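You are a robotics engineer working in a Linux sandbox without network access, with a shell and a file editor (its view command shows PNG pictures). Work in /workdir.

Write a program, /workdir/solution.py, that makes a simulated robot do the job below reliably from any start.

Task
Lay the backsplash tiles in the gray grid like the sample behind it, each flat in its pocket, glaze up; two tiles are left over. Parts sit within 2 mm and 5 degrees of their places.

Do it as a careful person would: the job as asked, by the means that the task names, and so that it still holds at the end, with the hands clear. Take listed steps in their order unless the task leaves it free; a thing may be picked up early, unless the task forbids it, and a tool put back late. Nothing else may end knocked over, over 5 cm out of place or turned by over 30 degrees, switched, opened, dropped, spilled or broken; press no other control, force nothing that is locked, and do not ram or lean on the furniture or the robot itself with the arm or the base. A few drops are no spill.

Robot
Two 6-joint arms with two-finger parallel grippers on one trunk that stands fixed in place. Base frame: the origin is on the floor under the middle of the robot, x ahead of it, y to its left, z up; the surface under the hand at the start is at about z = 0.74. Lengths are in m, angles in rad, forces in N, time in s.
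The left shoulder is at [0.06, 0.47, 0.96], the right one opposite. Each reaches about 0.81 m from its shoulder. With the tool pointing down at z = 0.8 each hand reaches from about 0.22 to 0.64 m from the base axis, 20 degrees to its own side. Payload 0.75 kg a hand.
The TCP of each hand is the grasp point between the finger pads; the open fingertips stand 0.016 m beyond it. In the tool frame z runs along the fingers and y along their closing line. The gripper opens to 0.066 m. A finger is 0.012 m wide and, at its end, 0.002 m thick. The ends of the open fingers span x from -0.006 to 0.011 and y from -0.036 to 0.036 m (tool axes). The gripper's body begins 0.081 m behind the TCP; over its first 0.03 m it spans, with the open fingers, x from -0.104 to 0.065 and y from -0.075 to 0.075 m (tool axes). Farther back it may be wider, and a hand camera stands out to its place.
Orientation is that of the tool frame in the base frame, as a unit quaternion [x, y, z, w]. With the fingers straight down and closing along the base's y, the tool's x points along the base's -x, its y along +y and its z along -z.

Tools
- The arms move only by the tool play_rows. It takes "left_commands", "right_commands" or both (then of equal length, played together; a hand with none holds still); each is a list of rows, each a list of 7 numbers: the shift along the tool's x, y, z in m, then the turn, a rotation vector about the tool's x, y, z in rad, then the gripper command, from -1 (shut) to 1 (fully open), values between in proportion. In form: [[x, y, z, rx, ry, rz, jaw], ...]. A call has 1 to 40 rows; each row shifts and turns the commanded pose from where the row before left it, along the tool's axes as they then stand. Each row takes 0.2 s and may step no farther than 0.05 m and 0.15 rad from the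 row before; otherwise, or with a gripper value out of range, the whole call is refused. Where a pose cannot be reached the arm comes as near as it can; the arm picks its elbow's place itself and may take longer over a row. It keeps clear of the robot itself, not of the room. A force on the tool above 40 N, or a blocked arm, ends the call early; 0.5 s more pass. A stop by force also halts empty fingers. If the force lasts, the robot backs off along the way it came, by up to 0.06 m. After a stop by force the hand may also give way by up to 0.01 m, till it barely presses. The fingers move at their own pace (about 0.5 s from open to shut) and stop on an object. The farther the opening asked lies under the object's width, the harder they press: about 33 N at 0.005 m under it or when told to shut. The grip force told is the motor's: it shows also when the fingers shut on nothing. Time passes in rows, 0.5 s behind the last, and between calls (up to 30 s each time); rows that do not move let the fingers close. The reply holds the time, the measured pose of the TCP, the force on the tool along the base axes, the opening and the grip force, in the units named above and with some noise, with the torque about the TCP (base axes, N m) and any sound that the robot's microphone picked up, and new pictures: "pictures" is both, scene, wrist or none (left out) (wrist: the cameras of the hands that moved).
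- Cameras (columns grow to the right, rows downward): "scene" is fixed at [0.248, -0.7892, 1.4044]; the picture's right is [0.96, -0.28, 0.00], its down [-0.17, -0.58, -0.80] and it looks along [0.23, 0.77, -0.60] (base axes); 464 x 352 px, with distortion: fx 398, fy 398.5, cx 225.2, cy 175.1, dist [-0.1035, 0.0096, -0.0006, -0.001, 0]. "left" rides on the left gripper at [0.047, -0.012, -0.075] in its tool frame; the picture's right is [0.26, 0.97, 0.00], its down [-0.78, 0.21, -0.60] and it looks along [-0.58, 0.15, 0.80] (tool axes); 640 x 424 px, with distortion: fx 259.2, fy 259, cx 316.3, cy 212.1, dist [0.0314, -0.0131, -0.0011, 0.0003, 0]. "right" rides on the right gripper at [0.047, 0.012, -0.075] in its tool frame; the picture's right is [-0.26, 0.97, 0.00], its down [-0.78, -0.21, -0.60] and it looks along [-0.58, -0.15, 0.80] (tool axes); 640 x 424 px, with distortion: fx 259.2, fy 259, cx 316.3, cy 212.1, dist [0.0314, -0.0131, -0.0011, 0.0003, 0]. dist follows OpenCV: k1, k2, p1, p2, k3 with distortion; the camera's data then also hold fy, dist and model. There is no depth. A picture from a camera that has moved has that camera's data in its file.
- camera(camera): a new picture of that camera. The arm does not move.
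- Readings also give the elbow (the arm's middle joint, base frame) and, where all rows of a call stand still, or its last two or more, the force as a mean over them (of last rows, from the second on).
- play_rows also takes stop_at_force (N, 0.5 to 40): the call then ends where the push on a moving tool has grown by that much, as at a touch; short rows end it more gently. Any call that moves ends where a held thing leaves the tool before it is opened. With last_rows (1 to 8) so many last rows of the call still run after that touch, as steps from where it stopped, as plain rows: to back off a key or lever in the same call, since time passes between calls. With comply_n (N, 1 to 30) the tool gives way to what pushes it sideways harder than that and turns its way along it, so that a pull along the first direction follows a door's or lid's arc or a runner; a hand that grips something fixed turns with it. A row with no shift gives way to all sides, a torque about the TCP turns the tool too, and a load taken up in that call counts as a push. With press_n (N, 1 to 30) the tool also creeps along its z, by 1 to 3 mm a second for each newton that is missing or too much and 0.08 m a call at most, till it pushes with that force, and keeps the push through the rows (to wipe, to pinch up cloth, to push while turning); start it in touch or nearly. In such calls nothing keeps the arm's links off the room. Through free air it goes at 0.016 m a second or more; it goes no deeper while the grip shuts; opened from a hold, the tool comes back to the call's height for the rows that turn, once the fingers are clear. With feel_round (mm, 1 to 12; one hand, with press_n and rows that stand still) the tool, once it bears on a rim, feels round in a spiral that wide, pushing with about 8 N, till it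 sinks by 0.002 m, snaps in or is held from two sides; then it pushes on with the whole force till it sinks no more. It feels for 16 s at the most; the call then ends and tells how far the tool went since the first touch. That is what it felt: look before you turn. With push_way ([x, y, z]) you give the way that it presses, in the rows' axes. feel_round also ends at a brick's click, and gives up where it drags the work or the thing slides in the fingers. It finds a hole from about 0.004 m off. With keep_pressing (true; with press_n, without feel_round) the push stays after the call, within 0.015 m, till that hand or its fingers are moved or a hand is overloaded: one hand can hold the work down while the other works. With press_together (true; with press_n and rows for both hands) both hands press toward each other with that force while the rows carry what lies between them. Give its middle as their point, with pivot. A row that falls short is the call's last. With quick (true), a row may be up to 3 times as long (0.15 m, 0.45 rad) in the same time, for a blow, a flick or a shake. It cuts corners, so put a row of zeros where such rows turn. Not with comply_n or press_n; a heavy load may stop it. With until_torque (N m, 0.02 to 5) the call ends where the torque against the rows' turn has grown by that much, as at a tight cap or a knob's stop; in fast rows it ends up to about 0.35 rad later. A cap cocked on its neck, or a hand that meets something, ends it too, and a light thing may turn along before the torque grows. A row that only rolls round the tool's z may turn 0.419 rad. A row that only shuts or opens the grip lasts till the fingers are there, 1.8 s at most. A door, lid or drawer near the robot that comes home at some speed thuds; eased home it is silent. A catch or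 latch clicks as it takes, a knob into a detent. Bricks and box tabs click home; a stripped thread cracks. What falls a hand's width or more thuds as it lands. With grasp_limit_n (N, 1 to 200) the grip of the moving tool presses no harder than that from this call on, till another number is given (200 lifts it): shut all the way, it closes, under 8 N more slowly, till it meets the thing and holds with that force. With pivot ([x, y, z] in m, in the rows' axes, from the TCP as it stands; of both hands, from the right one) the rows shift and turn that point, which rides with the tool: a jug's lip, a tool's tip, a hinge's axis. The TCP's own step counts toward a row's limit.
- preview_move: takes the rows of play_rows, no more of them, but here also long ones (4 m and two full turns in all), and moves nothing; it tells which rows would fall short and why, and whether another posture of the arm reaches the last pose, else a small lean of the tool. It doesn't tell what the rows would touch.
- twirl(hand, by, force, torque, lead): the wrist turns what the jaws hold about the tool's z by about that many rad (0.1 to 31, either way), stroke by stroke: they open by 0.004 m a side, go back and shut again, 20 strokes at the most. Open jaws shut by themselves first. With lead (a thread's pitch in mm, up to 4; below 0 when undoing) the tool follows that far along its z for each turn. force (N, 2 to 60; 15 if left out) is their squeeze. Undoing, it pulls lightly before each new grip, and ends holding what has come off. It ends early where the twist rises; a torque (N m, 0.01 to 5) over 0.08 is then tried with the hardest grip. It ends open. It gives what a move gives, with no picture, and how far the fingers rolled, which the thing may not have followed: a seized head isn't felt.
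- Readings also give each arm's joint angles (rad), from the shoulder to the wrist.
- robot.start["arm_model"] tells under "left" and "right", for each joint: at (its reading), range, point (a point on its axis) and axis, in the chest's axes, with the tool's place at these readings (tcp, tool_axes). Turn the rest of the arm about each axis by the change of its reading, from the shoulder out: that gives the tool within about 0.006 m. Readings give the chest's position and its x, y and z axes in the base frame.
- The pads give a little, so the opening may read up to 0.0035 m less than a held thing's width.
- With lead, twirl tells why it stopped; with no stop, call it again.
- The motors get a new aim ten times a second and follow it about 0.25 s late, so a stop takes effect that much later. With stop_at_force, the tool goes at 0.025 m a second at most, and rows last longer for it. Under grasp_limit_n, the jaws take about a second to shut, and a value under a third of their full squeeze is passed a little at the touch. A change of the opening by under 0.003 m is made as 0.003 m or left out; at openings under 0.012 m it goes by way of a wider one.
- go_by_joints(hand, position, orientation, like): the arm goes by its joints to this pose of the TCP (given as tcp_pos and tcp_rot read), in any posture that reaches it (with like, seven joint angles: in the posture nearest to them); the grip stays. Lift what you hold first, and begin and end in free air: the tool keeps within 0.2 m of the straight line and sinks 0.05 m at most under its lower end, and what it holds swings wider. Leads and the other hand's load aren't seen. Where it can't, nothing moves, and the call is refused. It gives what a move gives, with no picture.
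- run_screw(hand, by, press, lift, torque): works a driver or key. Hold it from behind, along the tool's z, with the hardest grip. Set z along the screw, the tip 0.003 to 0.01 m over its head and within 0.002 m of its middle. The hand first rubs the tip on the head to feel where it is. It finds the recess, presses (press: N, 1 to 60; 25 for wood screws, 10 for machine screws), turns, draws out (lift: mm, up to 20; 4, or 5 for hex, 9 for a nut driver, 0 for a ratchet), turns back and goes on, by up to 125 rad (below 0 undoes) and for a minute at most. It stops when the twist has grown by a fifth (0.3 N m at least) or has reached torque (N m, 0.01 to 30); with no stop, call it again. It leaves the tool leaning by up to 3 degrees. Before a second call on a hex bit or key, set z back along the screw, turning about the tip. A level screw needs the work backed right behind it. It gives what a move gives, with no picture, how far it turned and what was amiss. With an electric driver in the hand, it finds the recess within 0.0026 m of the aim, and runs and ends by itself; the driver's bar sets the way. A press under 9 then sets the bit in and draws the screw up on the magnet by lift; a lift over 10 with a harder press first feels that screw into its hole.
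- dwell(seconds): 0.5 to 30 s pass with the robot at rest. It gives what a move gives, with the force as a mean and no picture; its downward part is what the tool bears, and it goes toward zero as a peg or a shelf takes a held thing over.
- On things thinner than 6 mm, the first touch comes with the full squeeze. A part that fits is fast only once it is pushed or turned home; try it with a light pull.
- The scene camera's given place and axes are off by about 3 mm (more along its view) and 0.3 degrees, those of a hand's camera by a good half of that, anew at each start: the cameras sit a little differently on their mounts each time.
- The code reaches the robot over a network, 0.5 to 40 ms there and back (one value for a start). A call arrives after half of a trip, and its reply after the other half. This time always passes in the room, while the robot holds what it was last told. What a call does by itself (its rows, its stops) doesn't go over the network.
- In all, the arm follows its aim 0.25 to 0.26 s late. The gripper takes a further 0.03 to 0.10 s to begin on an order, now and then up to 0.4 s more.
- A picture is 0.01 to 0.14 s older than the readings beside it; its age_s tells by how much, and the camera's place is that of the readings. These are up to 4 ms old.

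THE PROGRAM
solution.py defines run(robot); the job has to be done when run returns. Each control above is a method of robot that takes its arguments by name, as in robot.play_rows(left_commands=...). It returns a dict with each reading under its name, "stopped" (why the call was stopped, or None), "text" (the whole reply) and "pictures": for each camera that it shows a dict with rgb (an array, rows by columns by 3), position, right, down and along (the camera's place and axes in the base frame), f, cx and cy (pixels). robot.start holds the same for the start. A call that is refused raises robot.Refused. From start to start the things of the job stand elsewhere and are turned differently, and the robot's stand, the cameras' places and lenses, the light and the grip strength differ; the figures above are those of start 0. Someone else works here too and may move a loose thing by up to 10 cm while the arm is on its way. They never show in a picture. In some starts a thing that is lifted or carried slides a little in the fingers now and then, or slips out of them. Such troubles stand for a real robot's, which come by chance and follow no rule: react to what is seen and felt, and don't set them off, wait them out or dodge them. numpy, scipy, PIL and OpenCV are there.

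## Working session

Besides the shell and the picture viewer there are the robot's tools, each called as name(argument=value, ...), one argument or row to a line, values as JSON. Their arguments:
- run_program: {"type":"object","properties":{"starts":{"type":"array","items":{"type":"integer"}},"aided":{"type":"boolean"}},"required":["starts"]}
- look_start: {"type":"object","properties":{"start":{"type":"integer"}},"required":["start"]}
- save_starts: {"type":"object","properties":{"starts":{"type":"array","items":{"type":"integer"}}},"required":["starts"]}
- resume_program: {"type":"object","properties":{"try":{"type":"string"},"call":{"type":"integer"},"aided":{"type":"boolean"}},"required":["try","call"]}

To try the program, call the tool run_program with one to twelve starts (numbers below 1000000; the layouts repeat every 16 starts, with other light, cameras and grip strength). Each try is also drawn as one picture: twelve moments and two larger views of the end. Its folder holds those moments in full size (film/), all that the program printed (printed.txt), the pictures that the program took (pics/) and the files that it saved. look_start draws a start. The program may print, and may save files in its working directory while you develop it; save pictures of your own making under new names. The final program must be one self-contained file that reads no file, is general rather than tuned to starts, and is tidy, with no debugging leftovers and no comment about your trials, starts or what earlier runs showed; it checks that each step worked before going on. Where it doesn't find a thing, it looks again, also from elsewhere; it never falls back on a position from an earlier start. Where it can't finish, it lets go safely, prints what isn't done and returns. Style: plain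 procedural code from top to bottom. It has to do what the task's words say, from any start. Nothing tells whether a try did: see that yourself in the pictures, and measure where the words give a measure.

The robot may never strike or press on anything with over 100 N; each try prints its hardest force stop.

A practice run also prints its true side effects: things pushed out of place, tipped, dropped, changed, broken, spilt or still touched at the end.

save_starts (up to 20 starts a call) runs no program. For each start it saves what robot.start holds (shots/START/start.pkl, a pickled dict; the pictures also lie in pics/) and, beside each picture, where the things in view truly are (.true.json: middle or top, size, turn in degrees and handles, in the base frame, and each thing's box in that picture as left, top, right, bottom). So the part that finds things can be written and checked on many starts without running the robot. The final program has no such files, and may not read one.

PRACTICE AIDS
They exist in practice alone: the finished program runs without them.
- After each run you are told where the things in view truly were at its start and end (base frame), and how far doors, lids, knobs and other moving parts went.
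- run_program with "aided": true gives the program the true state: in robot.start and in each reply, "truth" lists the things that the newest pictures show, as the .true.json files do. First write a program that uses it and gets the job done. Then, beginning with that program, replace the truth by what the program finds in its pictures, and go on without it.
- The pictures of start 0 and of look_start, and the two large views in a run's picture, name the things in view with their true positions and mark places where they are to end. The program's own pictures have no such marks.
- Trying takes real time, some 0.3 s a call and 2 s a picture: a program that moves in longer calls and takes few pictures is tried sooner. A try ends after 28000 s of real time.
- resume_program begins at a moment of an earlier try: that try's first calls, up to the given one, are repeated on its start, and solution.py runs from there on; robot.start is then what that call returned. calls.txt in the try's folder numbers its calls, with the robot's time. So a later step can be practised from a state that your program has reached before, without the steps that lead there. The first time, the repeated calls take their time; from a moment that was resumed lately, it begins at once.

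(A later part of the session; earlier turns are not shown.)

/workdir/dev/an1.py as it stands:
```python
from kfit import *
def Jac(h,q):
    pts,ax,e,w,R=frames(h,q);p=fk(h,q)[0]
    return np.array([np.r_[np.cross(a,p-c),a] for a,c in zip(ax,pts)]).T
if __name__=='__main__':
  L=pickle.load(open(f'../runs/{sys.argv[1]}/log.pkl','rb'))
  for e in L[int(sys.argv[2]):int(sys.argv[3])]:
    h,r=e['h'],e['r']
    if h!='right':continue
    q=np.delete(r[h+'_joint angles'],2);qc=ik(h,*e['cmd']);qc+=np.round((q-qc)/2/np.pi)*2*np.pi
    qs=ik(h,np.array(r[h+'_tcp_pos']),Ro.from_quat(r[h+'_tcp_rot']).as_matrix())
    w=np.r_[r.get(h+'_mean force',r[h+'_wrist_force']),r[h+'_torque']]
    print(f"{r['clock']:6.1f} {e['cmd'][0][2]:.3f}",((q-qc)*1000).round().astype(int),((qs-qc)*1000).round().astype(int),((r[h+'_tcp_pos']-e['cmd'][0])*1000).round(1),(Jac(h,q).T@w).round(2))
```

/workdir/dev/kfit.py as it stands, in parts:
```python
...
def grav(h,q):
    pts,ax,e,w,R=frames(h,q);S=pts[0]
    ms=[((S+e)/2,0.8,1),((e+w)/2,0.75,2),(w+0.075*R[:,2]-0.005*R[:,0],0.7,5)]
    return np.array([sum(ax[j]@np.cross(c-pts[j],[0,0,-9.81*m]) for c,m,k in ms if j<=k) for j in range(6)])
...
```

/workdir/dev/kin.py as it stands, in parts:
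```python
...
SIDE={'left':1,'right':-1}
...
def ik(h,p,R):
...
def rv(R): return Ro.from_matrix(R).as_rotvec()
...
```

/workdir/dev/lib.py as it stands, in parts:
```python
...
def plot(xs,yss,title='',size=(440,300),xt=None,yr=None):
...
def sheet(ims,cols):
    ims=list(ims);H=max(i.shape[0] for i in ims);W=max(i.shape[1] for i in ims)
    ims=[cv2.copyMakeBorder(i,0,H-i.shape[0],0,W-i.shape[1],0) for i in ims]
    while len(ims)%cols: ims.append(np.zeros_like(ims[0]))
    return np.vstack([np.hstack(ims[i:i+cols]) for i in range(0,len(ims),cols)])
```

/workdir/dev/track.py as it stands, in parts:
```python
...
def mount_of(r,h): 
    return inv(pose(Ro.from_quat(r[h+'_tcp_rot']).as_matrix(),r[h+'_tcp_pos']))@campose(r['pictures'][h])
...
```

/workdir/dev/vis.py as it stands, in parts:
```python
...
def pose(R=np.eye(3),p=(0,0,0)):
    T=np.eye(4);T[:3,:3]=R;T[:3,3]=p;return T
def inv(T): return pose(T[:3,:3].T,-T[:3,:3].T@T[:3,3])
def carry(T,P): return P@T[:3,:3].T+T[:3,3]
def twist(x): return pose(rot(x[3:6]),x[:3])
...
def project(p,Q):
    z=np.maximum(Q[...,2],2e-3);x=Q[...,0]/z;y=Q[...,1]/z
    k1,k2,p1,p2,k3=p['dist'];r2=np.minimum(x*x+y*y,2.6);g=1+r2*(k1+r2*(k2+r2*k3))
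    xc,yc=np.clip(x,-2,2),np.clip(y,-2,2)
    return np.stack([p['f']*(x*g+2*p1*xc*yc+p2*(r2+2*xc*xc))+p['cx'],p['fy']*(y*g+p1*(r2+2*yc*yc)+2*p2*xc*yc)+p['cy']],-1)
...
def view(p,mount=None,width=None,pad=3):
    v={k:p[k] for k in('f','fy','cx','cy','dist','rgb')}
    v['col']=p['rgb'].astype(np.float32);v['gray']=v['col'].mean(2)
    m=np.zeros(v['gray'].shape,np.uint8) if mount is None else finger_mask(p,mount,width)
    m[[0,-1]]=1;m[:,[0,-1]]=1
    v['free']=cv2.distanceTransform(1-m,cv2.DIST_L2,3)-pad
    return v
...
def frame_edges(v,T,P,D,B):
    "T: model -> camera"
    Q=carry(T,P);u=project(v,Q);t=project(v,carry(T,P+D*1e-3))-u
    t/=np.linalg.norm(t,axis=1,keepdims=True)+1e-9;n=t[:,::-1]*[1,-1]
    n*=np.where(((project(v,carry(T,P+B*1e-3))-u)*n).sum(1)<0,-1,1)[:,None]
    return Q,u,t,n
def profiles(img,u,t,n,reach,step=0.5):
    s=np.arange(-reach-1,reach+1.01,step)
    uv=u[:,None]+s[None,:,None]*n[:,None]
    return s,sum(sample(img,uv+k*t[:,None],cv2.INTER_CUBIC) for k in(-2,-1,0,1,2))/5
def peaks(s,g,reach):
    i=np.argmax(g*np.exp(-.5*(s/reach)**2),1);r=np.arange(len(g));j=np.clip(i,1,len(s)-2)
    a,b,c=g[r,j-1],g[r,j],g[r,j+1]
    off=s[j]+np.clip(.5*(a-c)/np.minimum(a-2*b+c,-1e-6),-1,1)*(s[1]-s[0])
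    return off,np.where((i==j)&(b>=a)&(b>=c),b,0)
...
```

```bash
cd /workdir/dev; cat > an2.py <<'E'
from an1 import *
L=pickle.load(open(f'../runs/{sys.argv[1]}/log.pkl','rb'));h='right'
for e in L:
    r=e['r']
    if e['tag'] in('same','jaw'):
        q=np.delete(r[h+'_joint angles'],2);qc=ik(h,*e['cmd'])
        print(e['tag'],r['clock'],((q-qc)*1000).round().astype(int),((r[h+'_tcp_pos']-e['cmd'][0])*1000).round(1),r[h+'_wrist_force'])
ims=[]
p0=np.array([0.47,-0.05,0.83])
for t in 'g0 g1 g2 r0 r1 r2'.split():
    E=[e for e in L if e['tag']==t];c=np.array([e['cmd'][0] for e in E])-p0;m=np.array([e['r'][h+'_tcp_pos'] for e in E])-p0
    ims.append(plot([e['r']['clock'] for e in E],[*(m.T*1000),c[:,int(t[1])]*1000],t,size=(520,380),yr=(-20,20)))
cv2.imwrite('m.png',sheet(ims,3))
E
python an2.py 006_start12
```

```text
same 11.6 [-6  9  5  4 -2 -1] [-0.2 -4.2 -6.6] [0.5, 1.1, 2.1]
same 12.3 [-6  9  7  3 -2 -1] [-0.2 -4.1 -6.8] [0.7, 0.1, 1.6]
same 13.1 [-6  9  7  3 -2 -1] [-0.3 -4.1 -7. ] [0.2, -0.5, 2.3]
same 13.8 [-6  9  7  3 -2 -1] [-0.6 -4.3 -7.3] [0.6, -0.7, 2.4]
same 14.5 [-6  9  7  3 -2 -1] [-0.7 -4.3 -7.4] [0.2, -0.6, 1.2]
same 15.2 [-4  9  7  3 -2 -1] [-0.8 -4.3 -7.6] [0.8, -0.5, 2.1]
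jaw 16.2 [-4 11  7  4  0 -5] [-1.1 -4.6 -8.7] [-1.9, -2.6, 1.1]
jaw 16.9 [-2 12  7 -1  5  0] [-1.8 -5.6 -9.6] [-1.5, -4.8, 1.2]
jaw 17.6 [-2 14  7 -1  2  0] [ -1.7  -5.1 -10. ] [-0.3, -1.9, 1.4]
jaw 18.5 [-2 14  7 -3 -3  0] [ -1.  -4. -10.] [1.1, 0.9, 1.3]
jaw 19.4 [-2 14  7  3 -3  0] [ -2.   -3.6 -10.7] [-0.7, -0.3, 0.6]
jaw 20.4 [-2 14  7 -3  4  2] [ -2.1  -5.3 -10.6] [-2.6, -3.0, 1.4]
jaw 21.3 [-2 14  7 -3  4  2] [ -2.   -5.  -10.7] [-1.7, -2.1, 1.3]
jaw 22.2 [-2 14  7 -3  0  2] [ -1.6  -4.6 -10.8] [1.0, 2.3, 1.3]
jaw 23.1 [-2 14  7  3  0  2] [ -2.7  -4.2 -11.1] [-1.1, -0.4, 0.9]
jaw 24.1 [-2 14  7  3 -2  2] [ -2.6  -3.7 -11.1] [-1.7, -1.3, 1.5]
```

View /workdir/dev/m.png

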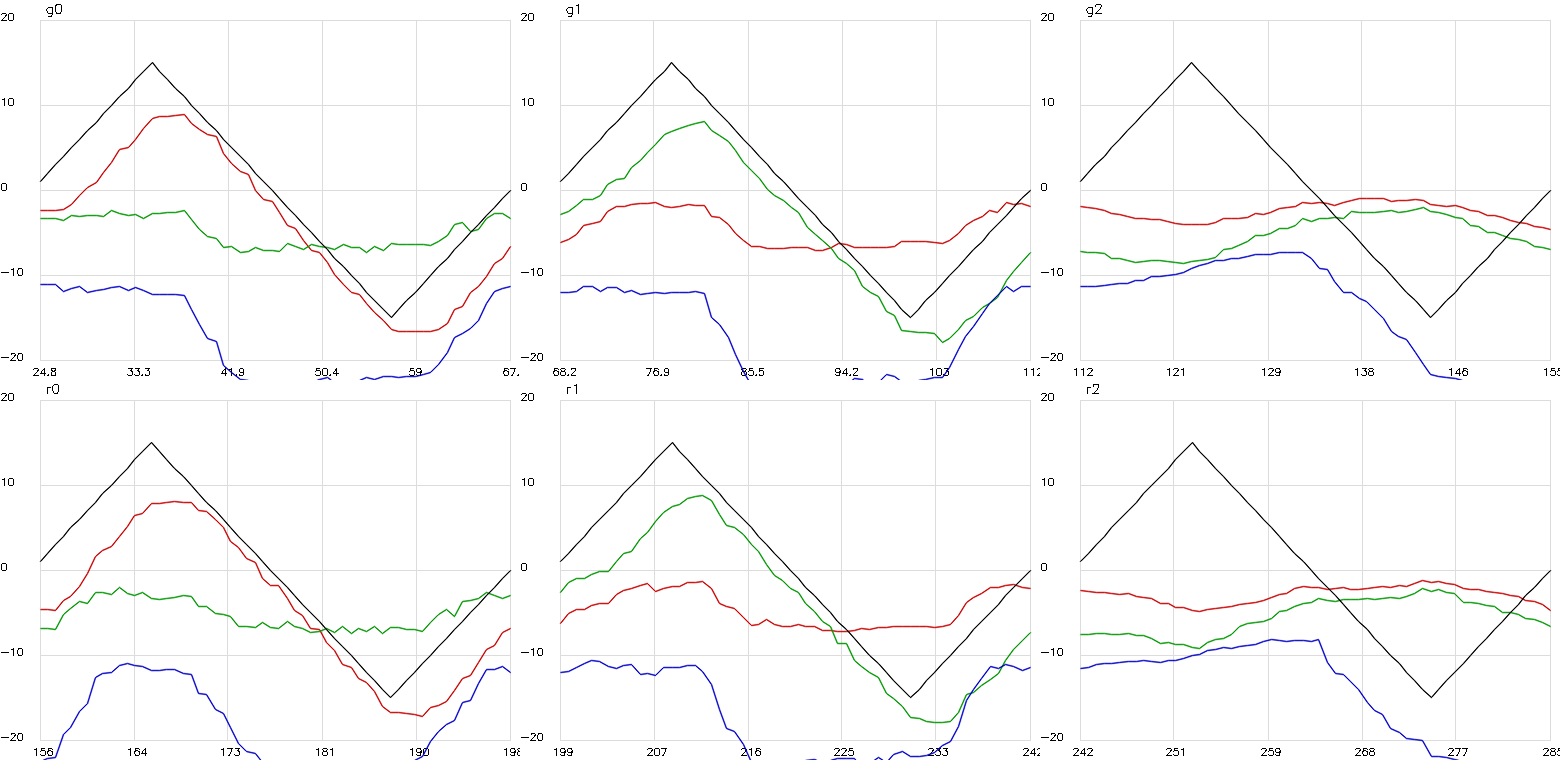

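```bash
cd /workdir/dev; cat > an3.py <<'E'
from an1 import *
L=pickle.load(open(f'../runs/{sys.argv[1]}/log.pkl','rb'));h='right'
E=[e for e in L if e['h']==h][1:]
print(((E[0]['r'][h+'_tcp_pos']-E[0]['cmd'][0])*1000).round(1))
t=[e['r']['clock'] for e in E];Q=np.array([np.delete(e['r'][h+'_joint angles'],2) for e in E]);C=np.array([ik(h,*e['cmd']) for e in E])
ims=[plot(t,[(Q-C)[:,j]*1000,(C[:,j]-C[0,j])*1000*(.2 if j in(1,2,4) else .5),0*C[:,j]],f'j{j+1}',size=(800,330),yr=(-40,40)) for j in range(6)]
cv2.imwrite('m.png',sheet(ims,2));print(grav(h,C[0]),C[0])
E
python an3.py 006_start12
```

```text
[ 0.  -4.   1.7]
[0.     7.6432 3.0194 0.1404 0.0799 0.    ] [ 0.915   0.7867  1.194  -0.4465  0.9246 -1.9972]
```

View /workdir/dev/m.png

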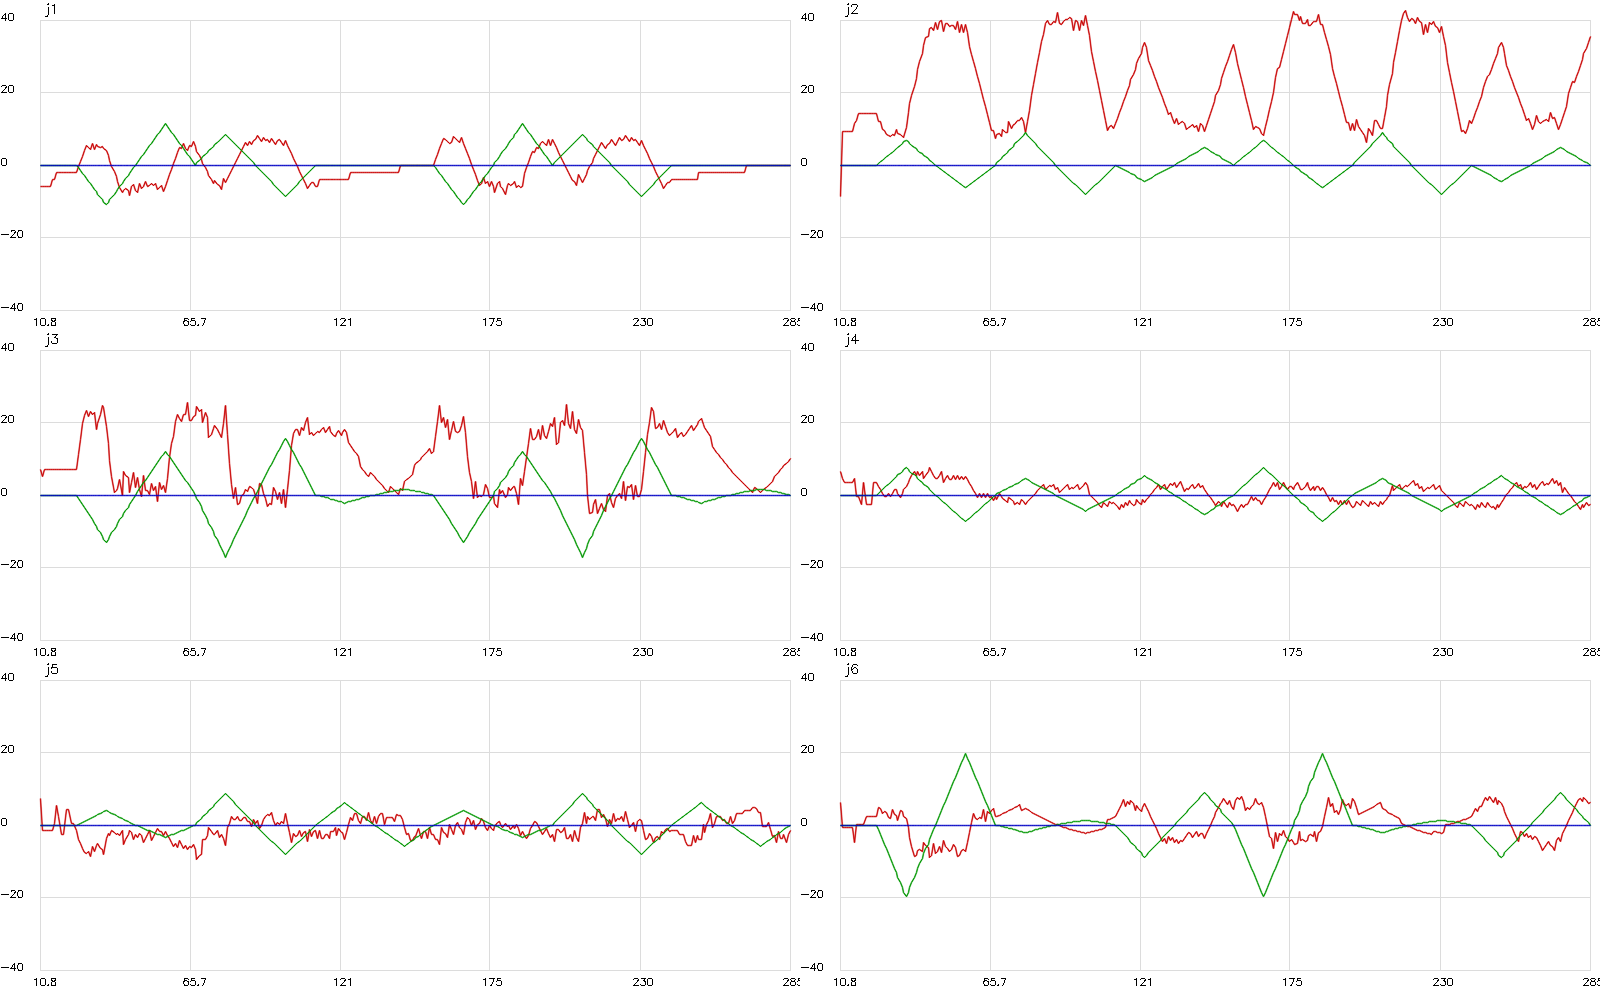

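```bash
cd /workdir/dev; cat e2.py; cat fmask2.py; ls ../runs/004_start12/pics | wc -l; ls ../runs/003_start0/pics | wc -l;  python - <<'E'
from lib import *
for run in ['003_start0','004_start0','004_start12']:
    try:L=pickle.load(open(f'../runs/{run}/log.pkl','rb'))
    except Exception as e:print(run,e);continue
    print(run,[(i,e['h'][0],e['tag'],e['r'][e['h']+'_grip_width']) for i,e in enumerate(L) if e['r']['pictures']][:70])
E
```

```text
def run(robot):
    x=X(robot);rng=np.random.default_rng(1)
    g=[t for t in robot.start['truth'] if 'grid' in t['name']][0];G=np.array(g['centre'])
    for h in('right','left'):
        s=SIDE[h];o='left' if h=='right' else 'right'
        x.line(o,[0.25,0.38*-s,1.0])
        x.line(h,[0.33,0.12*s,1.0])
        n=0
        while n<22:
            yaw=-s*np.radians(rng.uniform(-45,35) if n<13 else rng.uniform(55,120));tilt=np.radians(rng.uniform(0,40))
            p=G+[rng.uniform(-.13,.03),rng.uniform(-.12,.12),rng.uniform(.07,.2)]
            q=ik(h,p,att(yaw,tilt))
            if q is None or (q<LO+.05).any() or (q>HI-.05).any() or q[4]<0.25:continue
            if abs(q[5]-x.q(h)[5])>2.5:
                x.line(h,[0.36,0.12*s,0.95]);x.goq(h,ik(h,np.array([0.36,0.12*s,0.95]),att(yaw,0.1)) if abs(ik(h,np.array([0.36,0.12*s,0.95]),att(yaw,0.1))[5]-q[5])<2 else np.r_[x.qc(h)[:5],q[5]])
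            x.goq(h,q,pic='wrist',tag='rand');n+=1
        if h=='right':
            x.line(h,[0.36,0.12*s,0.95]);x.goq(h,ik(h,np.array([0.36,0.12*s,0.95]),att(0,0.1)))
            q=ik(h,G+[-0.01,-0.02,0.07],att(0,0.45));x.goq(h,q,pic='wrist',tag='base')
            for j in range(6):
                a=[.004,.004,.004,.01,.01,.01][j]
                for k in [1,2,3,4,5,4,3,2,1,0,-1,-2,0]:
                    d=np.zeros(6);d[j]=a*k
                    x.goq(h,q+d,pic='wrist' if k in(5,2,-2,0) else None,tag=f'j{j} {k}')
        x.line(h,[0.36,0.12*s,0.97])
    x.save()
from lib import *
from kin import *
from scipy import ndimage
L=pickle.load(open('../runs/003_start0/log.pkl','rb'))
BLADE=np.array([[10.8,0,16],[10.8,1.2,16],[1.6,0,15.5],[21.6,6,-38],[21.6,20,-38],[-20,8,-47],[-15,9,-56],[-15,25,-56]])
ROOT=np.array([[x,y,z] for x,z in[(22,-38),(29,-48),(31,-54),(26,-62),(0,-68)] for y in (6,21)]+[[-10,9,-50]],float)
D=[]
for i in (4,5,6,7):
    h,_,_,r=L[i];p=r['pictures']['right'];Q=Ro.from_quat(r[h+'_tcp_rot']).as_matrix()
    Rc=Q.T@Rof(p);c=Q.T@(p['position']-r[h+'_tcp_pos'])+[0,-.00135,0]
    g=cv2.GaussianBlur(p['rgb'],(0,0),1).astype(int);m=(g.max(2)<75)&(g.max(2)-g.min(2)<22)
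    m=cv2.morphologyEx(m.astype(np.uint8),cv2.MORPH_OPEN,np.ones((5,5)));m[:105]=0
    D.append((p,Rc,c,r['right_grip_width'],m>0))
def mask(x,d):
    p,Rc,c,w,_=d;m=np.zeros((424,640),np.uint8)
    for s in(-1,1):
        for B in(x[:len(BLADE)],x[len(BLADE):]):
            P=(B/1000+[0,w/2,0])*[1,s,1]
            Qc=(P-c)@Rc;n=Qc[:,:2]/np.maximum(Qc[:,2:],.002);r2=np.minimum((n**2).sum(1,keepdims=True),2)
            u=n*(1+.0314*r2-.0131*r2*r2)*p['f']+[p['cx'],p['cy']]
            cv2.fillConvexPoly(m,cv2.convexHull(u.round().astype(np.int32)),1)
    return m>0
x=np.vstack([BLADE,ROOT]);x0=x.copy()
def cost(x): return sum(6*(d[4]&~m).sum()+(m&~d[4]).sum() for d in D for m in[mask(x,d)])+3*((x-x0)**2).sum()
b=cost(x)
for st in(4,2,2,1,1,.5,.5):
    for i in range(3,len(x)):
        for j in range(3):
            for s in(st,-st):
                while True:
                    y=x.copy();y[i,j]+=s;c=cost(y)
                    if c<b:b,x=c,y
                    else:break
    print(b)
print(x[:len(BLADE)].tolist(),x[len(BLADE):].tolist())
ims=[]
for d in D:
    im=(255*(d[0]['rgb'][:,:,::-1]/255.)**.55).astype(np.uint8).copy()
    cv2.drawContours(im,cv2.findContours(mask(x,d).astype(np.uint8),cv2.RETR_LIST,1)[0],-1,(0,0,255));ims.append(im)
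cv2.imwrite('m.png',sheet(ims,2))
168
56Traceback (most recent call last):
  File "<stdin>", line 5, in <module>
TypeError: tuple indices must be integers or slices, not str
```

```bash
cd /workdir/dev; python - <<'E'
from lib import *
L=pickle.load(open(f'../runs/003_start0/log.pkl','rb'))
ims=[]
for i in (4,5,6,7):
    h,_,_,r=L[i];p=r['pictures']['right'];print(r['right_grip_width'])
    ims.append(cv2.resize((255*(p['rgb'][90:330,100:580,::-1]/255.)**.6).astype(np.uint8),None,fx=1.6,fy=1.6,interpolation=cv2.INTER_CUBIC))
cv2.imwrite('m.png',sheet(ims,2))
E
```

```text
0.0659
0.0529
0.025
0.0
```

View /workdir/dev/m.png

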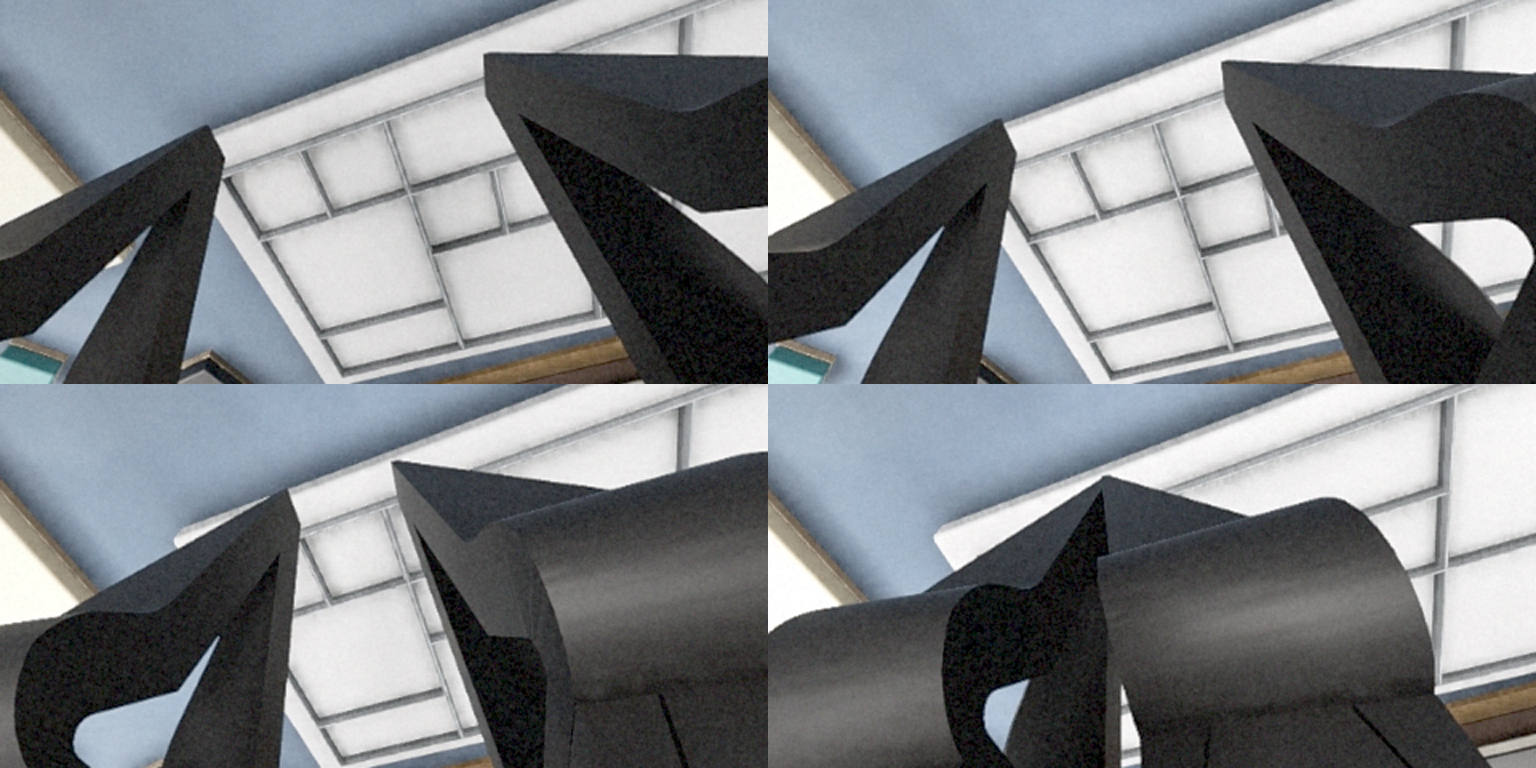

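```bash
cd /workdir/dev; cat > fing.py <<'E'
from lib import *
from vis import *
from track import mount_of
D=[]
for s in range(16):
    r=pickle.load(open(f'../shots/{s}/start.pkl','rb'))
    for h in SIDE: D.append((2*s+(h=='right'),view(r['pictures'][h]),mount_of(r,h),r[h+'_grip_width'],h))
L=pickle.load(open(f'../runs/003_start0/log.pkl','rb'))
for i in (4,5,6,7):
    h,_,_,r=L[i];D.append((1,view(r['pictures']['right']),D[1][2],r['right_grip_width'],'right'))
for h in SIDE:
    Ms=[d[2] for d in D[:32] if d[4]==h];print(h,np.mean([m[:3,3] for m in Ms],0)*1000,np.std([m[:3,3] for m in Ms],0)*1000,Ro.from_matrix([m[:3,:3] for m in Ms]).mean().as_rotvec(),np.std([rv(m[:3,:3]) for m in Ms],0))
NOM={h:pose(Ro.from_matrix([d[2][:3,:3] for d in D[:32] if d[4]==h]).mean().as_matrix(),np.mean([d[2][:3,3] for d in D[:32] if d[4]==h],0)) for h in SIDE}
m0=np.array([[10.8,1.2,16],[16,11.5,-12],[10.8,0,16],[1.6,0,15.5],[1.6,0,15.5],[-8,2.7,-12]])
def pts(m,w):
    P=[];Dd=[];B=[]
    for s in(-1,1):
        for k,(b,ts) in enumerate((([1,1,0],np.linspace(.08,1,10)),([0,-1,0],np.linspace(.25,.8,5)),([0,-1,0],np.linspace(.08,1,10)))):
            a,c=(m[2*k:2*k+2]/1000+[0,w/2,0])*[1,s,1]
            P.append(a+ts[:,None]*(c-a));Dd.append(np.tile((c-a)/np.linalg.norm(c-a),(len(ts),1)));B.append(np.tile(np.array(b,float)*[1,s,1],(len(ts),1)))
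    return np.vstack(P),np.vstack(Dd),np.vstack(B)
x=np.zeros((32,6));m=m0.copy()
for it,reach in enumerate((12,10,8,6,4,3,2,2,2)):
    obs=[]
    for k,v,M,w,h in D:
        P,Dd,B=pts(m,w);T=inv(NOM[h])@twist(x[k]);Q,u,t,n=frame_edges(v,T,P,Dd,B)
        s,pr=profiles(np.log(v['gray']+40),u,t,n,reach);g=pr[:,4:]-pr[:,:-4];off,st=peaks(s[2:-2],g,reach)
        ok=(st>.15)*(1 if w>.02 else np.tile(np.arange(25)<5,2))
        obs.append((u+n*off[:,None],n,ok))
    def f(y):
        mm=y[:18].reshape(6,3);xx=y[18:].reshape(32,6);r=[]
        for (k,v,M,w,h),(u,n,ok) in zip(D,obs):
            r.append(((project(v,carry(inv(NOM[h])@twist(xx[k]),pts(mm,w)[0]))-u)*n).sum(1)*ok)
        f.r=np.array(r)
        return np.r_[np.ravel(r)/max(.3,reach/6),(xx/([.002]*3+[.003]*3)).ravel(),((mm-m0)/[[3,3,3],[3,3,.1],[3,3,3],[3,3,3],[3,3,3],[3,3,.1]]).ravel()]
    o=least_squares(f,np.r_[m.ravel(),x.ravel()],loss='soft_l1',x_scale=np.r_[np.ones(18),np.full(192,.001)],max_nfev=6);m=o.x[:18].reshape(6,3);x=o.x[18:].reshape(32,6);f(o.x)
    print(reach,np.median(abs(f.r[f.r!=0])).round(2),(abs(f.r)>1).mean().round(3),(f.r==0).mean().round(2))
print(m.round(2).tolist());print((x[:,:3]*1000).round(1).T,x[:,:3].std(0)*1000,np.degrees(x[:,3:].std(0)));print(np.median(f.r,0).round(2))
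ims=[]
for (k,v,M,w,h),(u,n,ok),r in zip(D,obs,f.r):
    im=v['rgb'][:,:,::-1].copy()
    for a,b,c in zip(u,ok,r):cv2.circle(im,tuple(int(z) for z in a.round()),2,(0,255,0) if b and abs(c)<1 else (0,0,255),-1)
    ims.append(im[90:300,140:540])
cv2.imwrite('m.png',sheet(ims[12:],4))
E
time python fing.py
```

```text
left [ 47.0022 -12.2402 -75.245 ] [0.7935 0.71   0.1542] [-0.5437 -0.4182  1.264 ] [0.0012 0.0008 0.0008]
right [ 47.0867  12.3748 -75.0909] [0.3309 0.3182 0.1975] [-0.4481 -0.5822  1.7599] [0.0011 0.0013 0.0009]
12 0.3 0.064 0.09
10 0.11 0.008 0.03
8 0.1 0.008 0.03
6 0.1 0.007 0.03
4 0.09 0.005 0.04
3 0.08 0.005 0.05
2 0.07 0.003 0.08
2 0.08 0.003 0.07
2 0.07 0.003 0.07
[[8.73, 1.85, 16.18], [14.55, 13.42, -12.0], [10.78, 0.16, 16.63], [1.54, -0.02, 16.24], [-1.0, -0.02, 16.01], [-10.72, 2.54, -12.0]]
[[-0.4  2.   1.2  2.  -1.3 -0.4 -1.1 -2.  -2.5  2.2  0.2  0.7 -1.3  0.  -0.1  0.7 -1.2 -2.4 -0.5  1.7  0.9  0.4 -2.2  0.7 -1.2 -0.8  0.3 -0.4  3.  -1.  -0.3 -0.3]
 [-1.3  0.6  1.7  1.2 -1.9  1.4 -0.  -0.9  0.7  0.7 -0.4  1.3 -0.3 -0.  -0.7 -1.4  0.4  0.7  0.5  2.6 -0.4 -1.   0.6  0.1  1.2  0.1 -0.2 -0.5 -0.6  0.5  1.5  1.2]
 [-0.3  0.5 -0.7 -2.  -0.3  0.9 -1.8  3.8 -0.2 -1.8 -2.  -0.7 -0.1  1.7 -0.1  0.4 -0.7  2.9  2.4 -0.7 -0.1  1.   2.3  1.3  1.9  0.1 -1.  -0.7 -2.4  0.4 -0.9  1.4]] [1.3602 0.99   1.4833] [0.0717 0.0561 0.1051]
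[-0.02 -0.02  0.    0.04  0.01  0.    0.    0.    0.01  0.01 -0.   -0.    0.    0.    0.    0.    0.    0.    0.    0.    0.01 -0.01 -0.   -0.01 -0.   -0.   -0.01 -0.03 -0.
  0.    0.01  0.   -0.01  0.   -0.01  0.    0.    0.    0.02  0.02 -0.01 -0.01  0.    0.01 -0.01  0.    0.01  0.   -0.01 -0.02]
real	2m21.862s
user	2m22.865s
sys	0m0.808s
```

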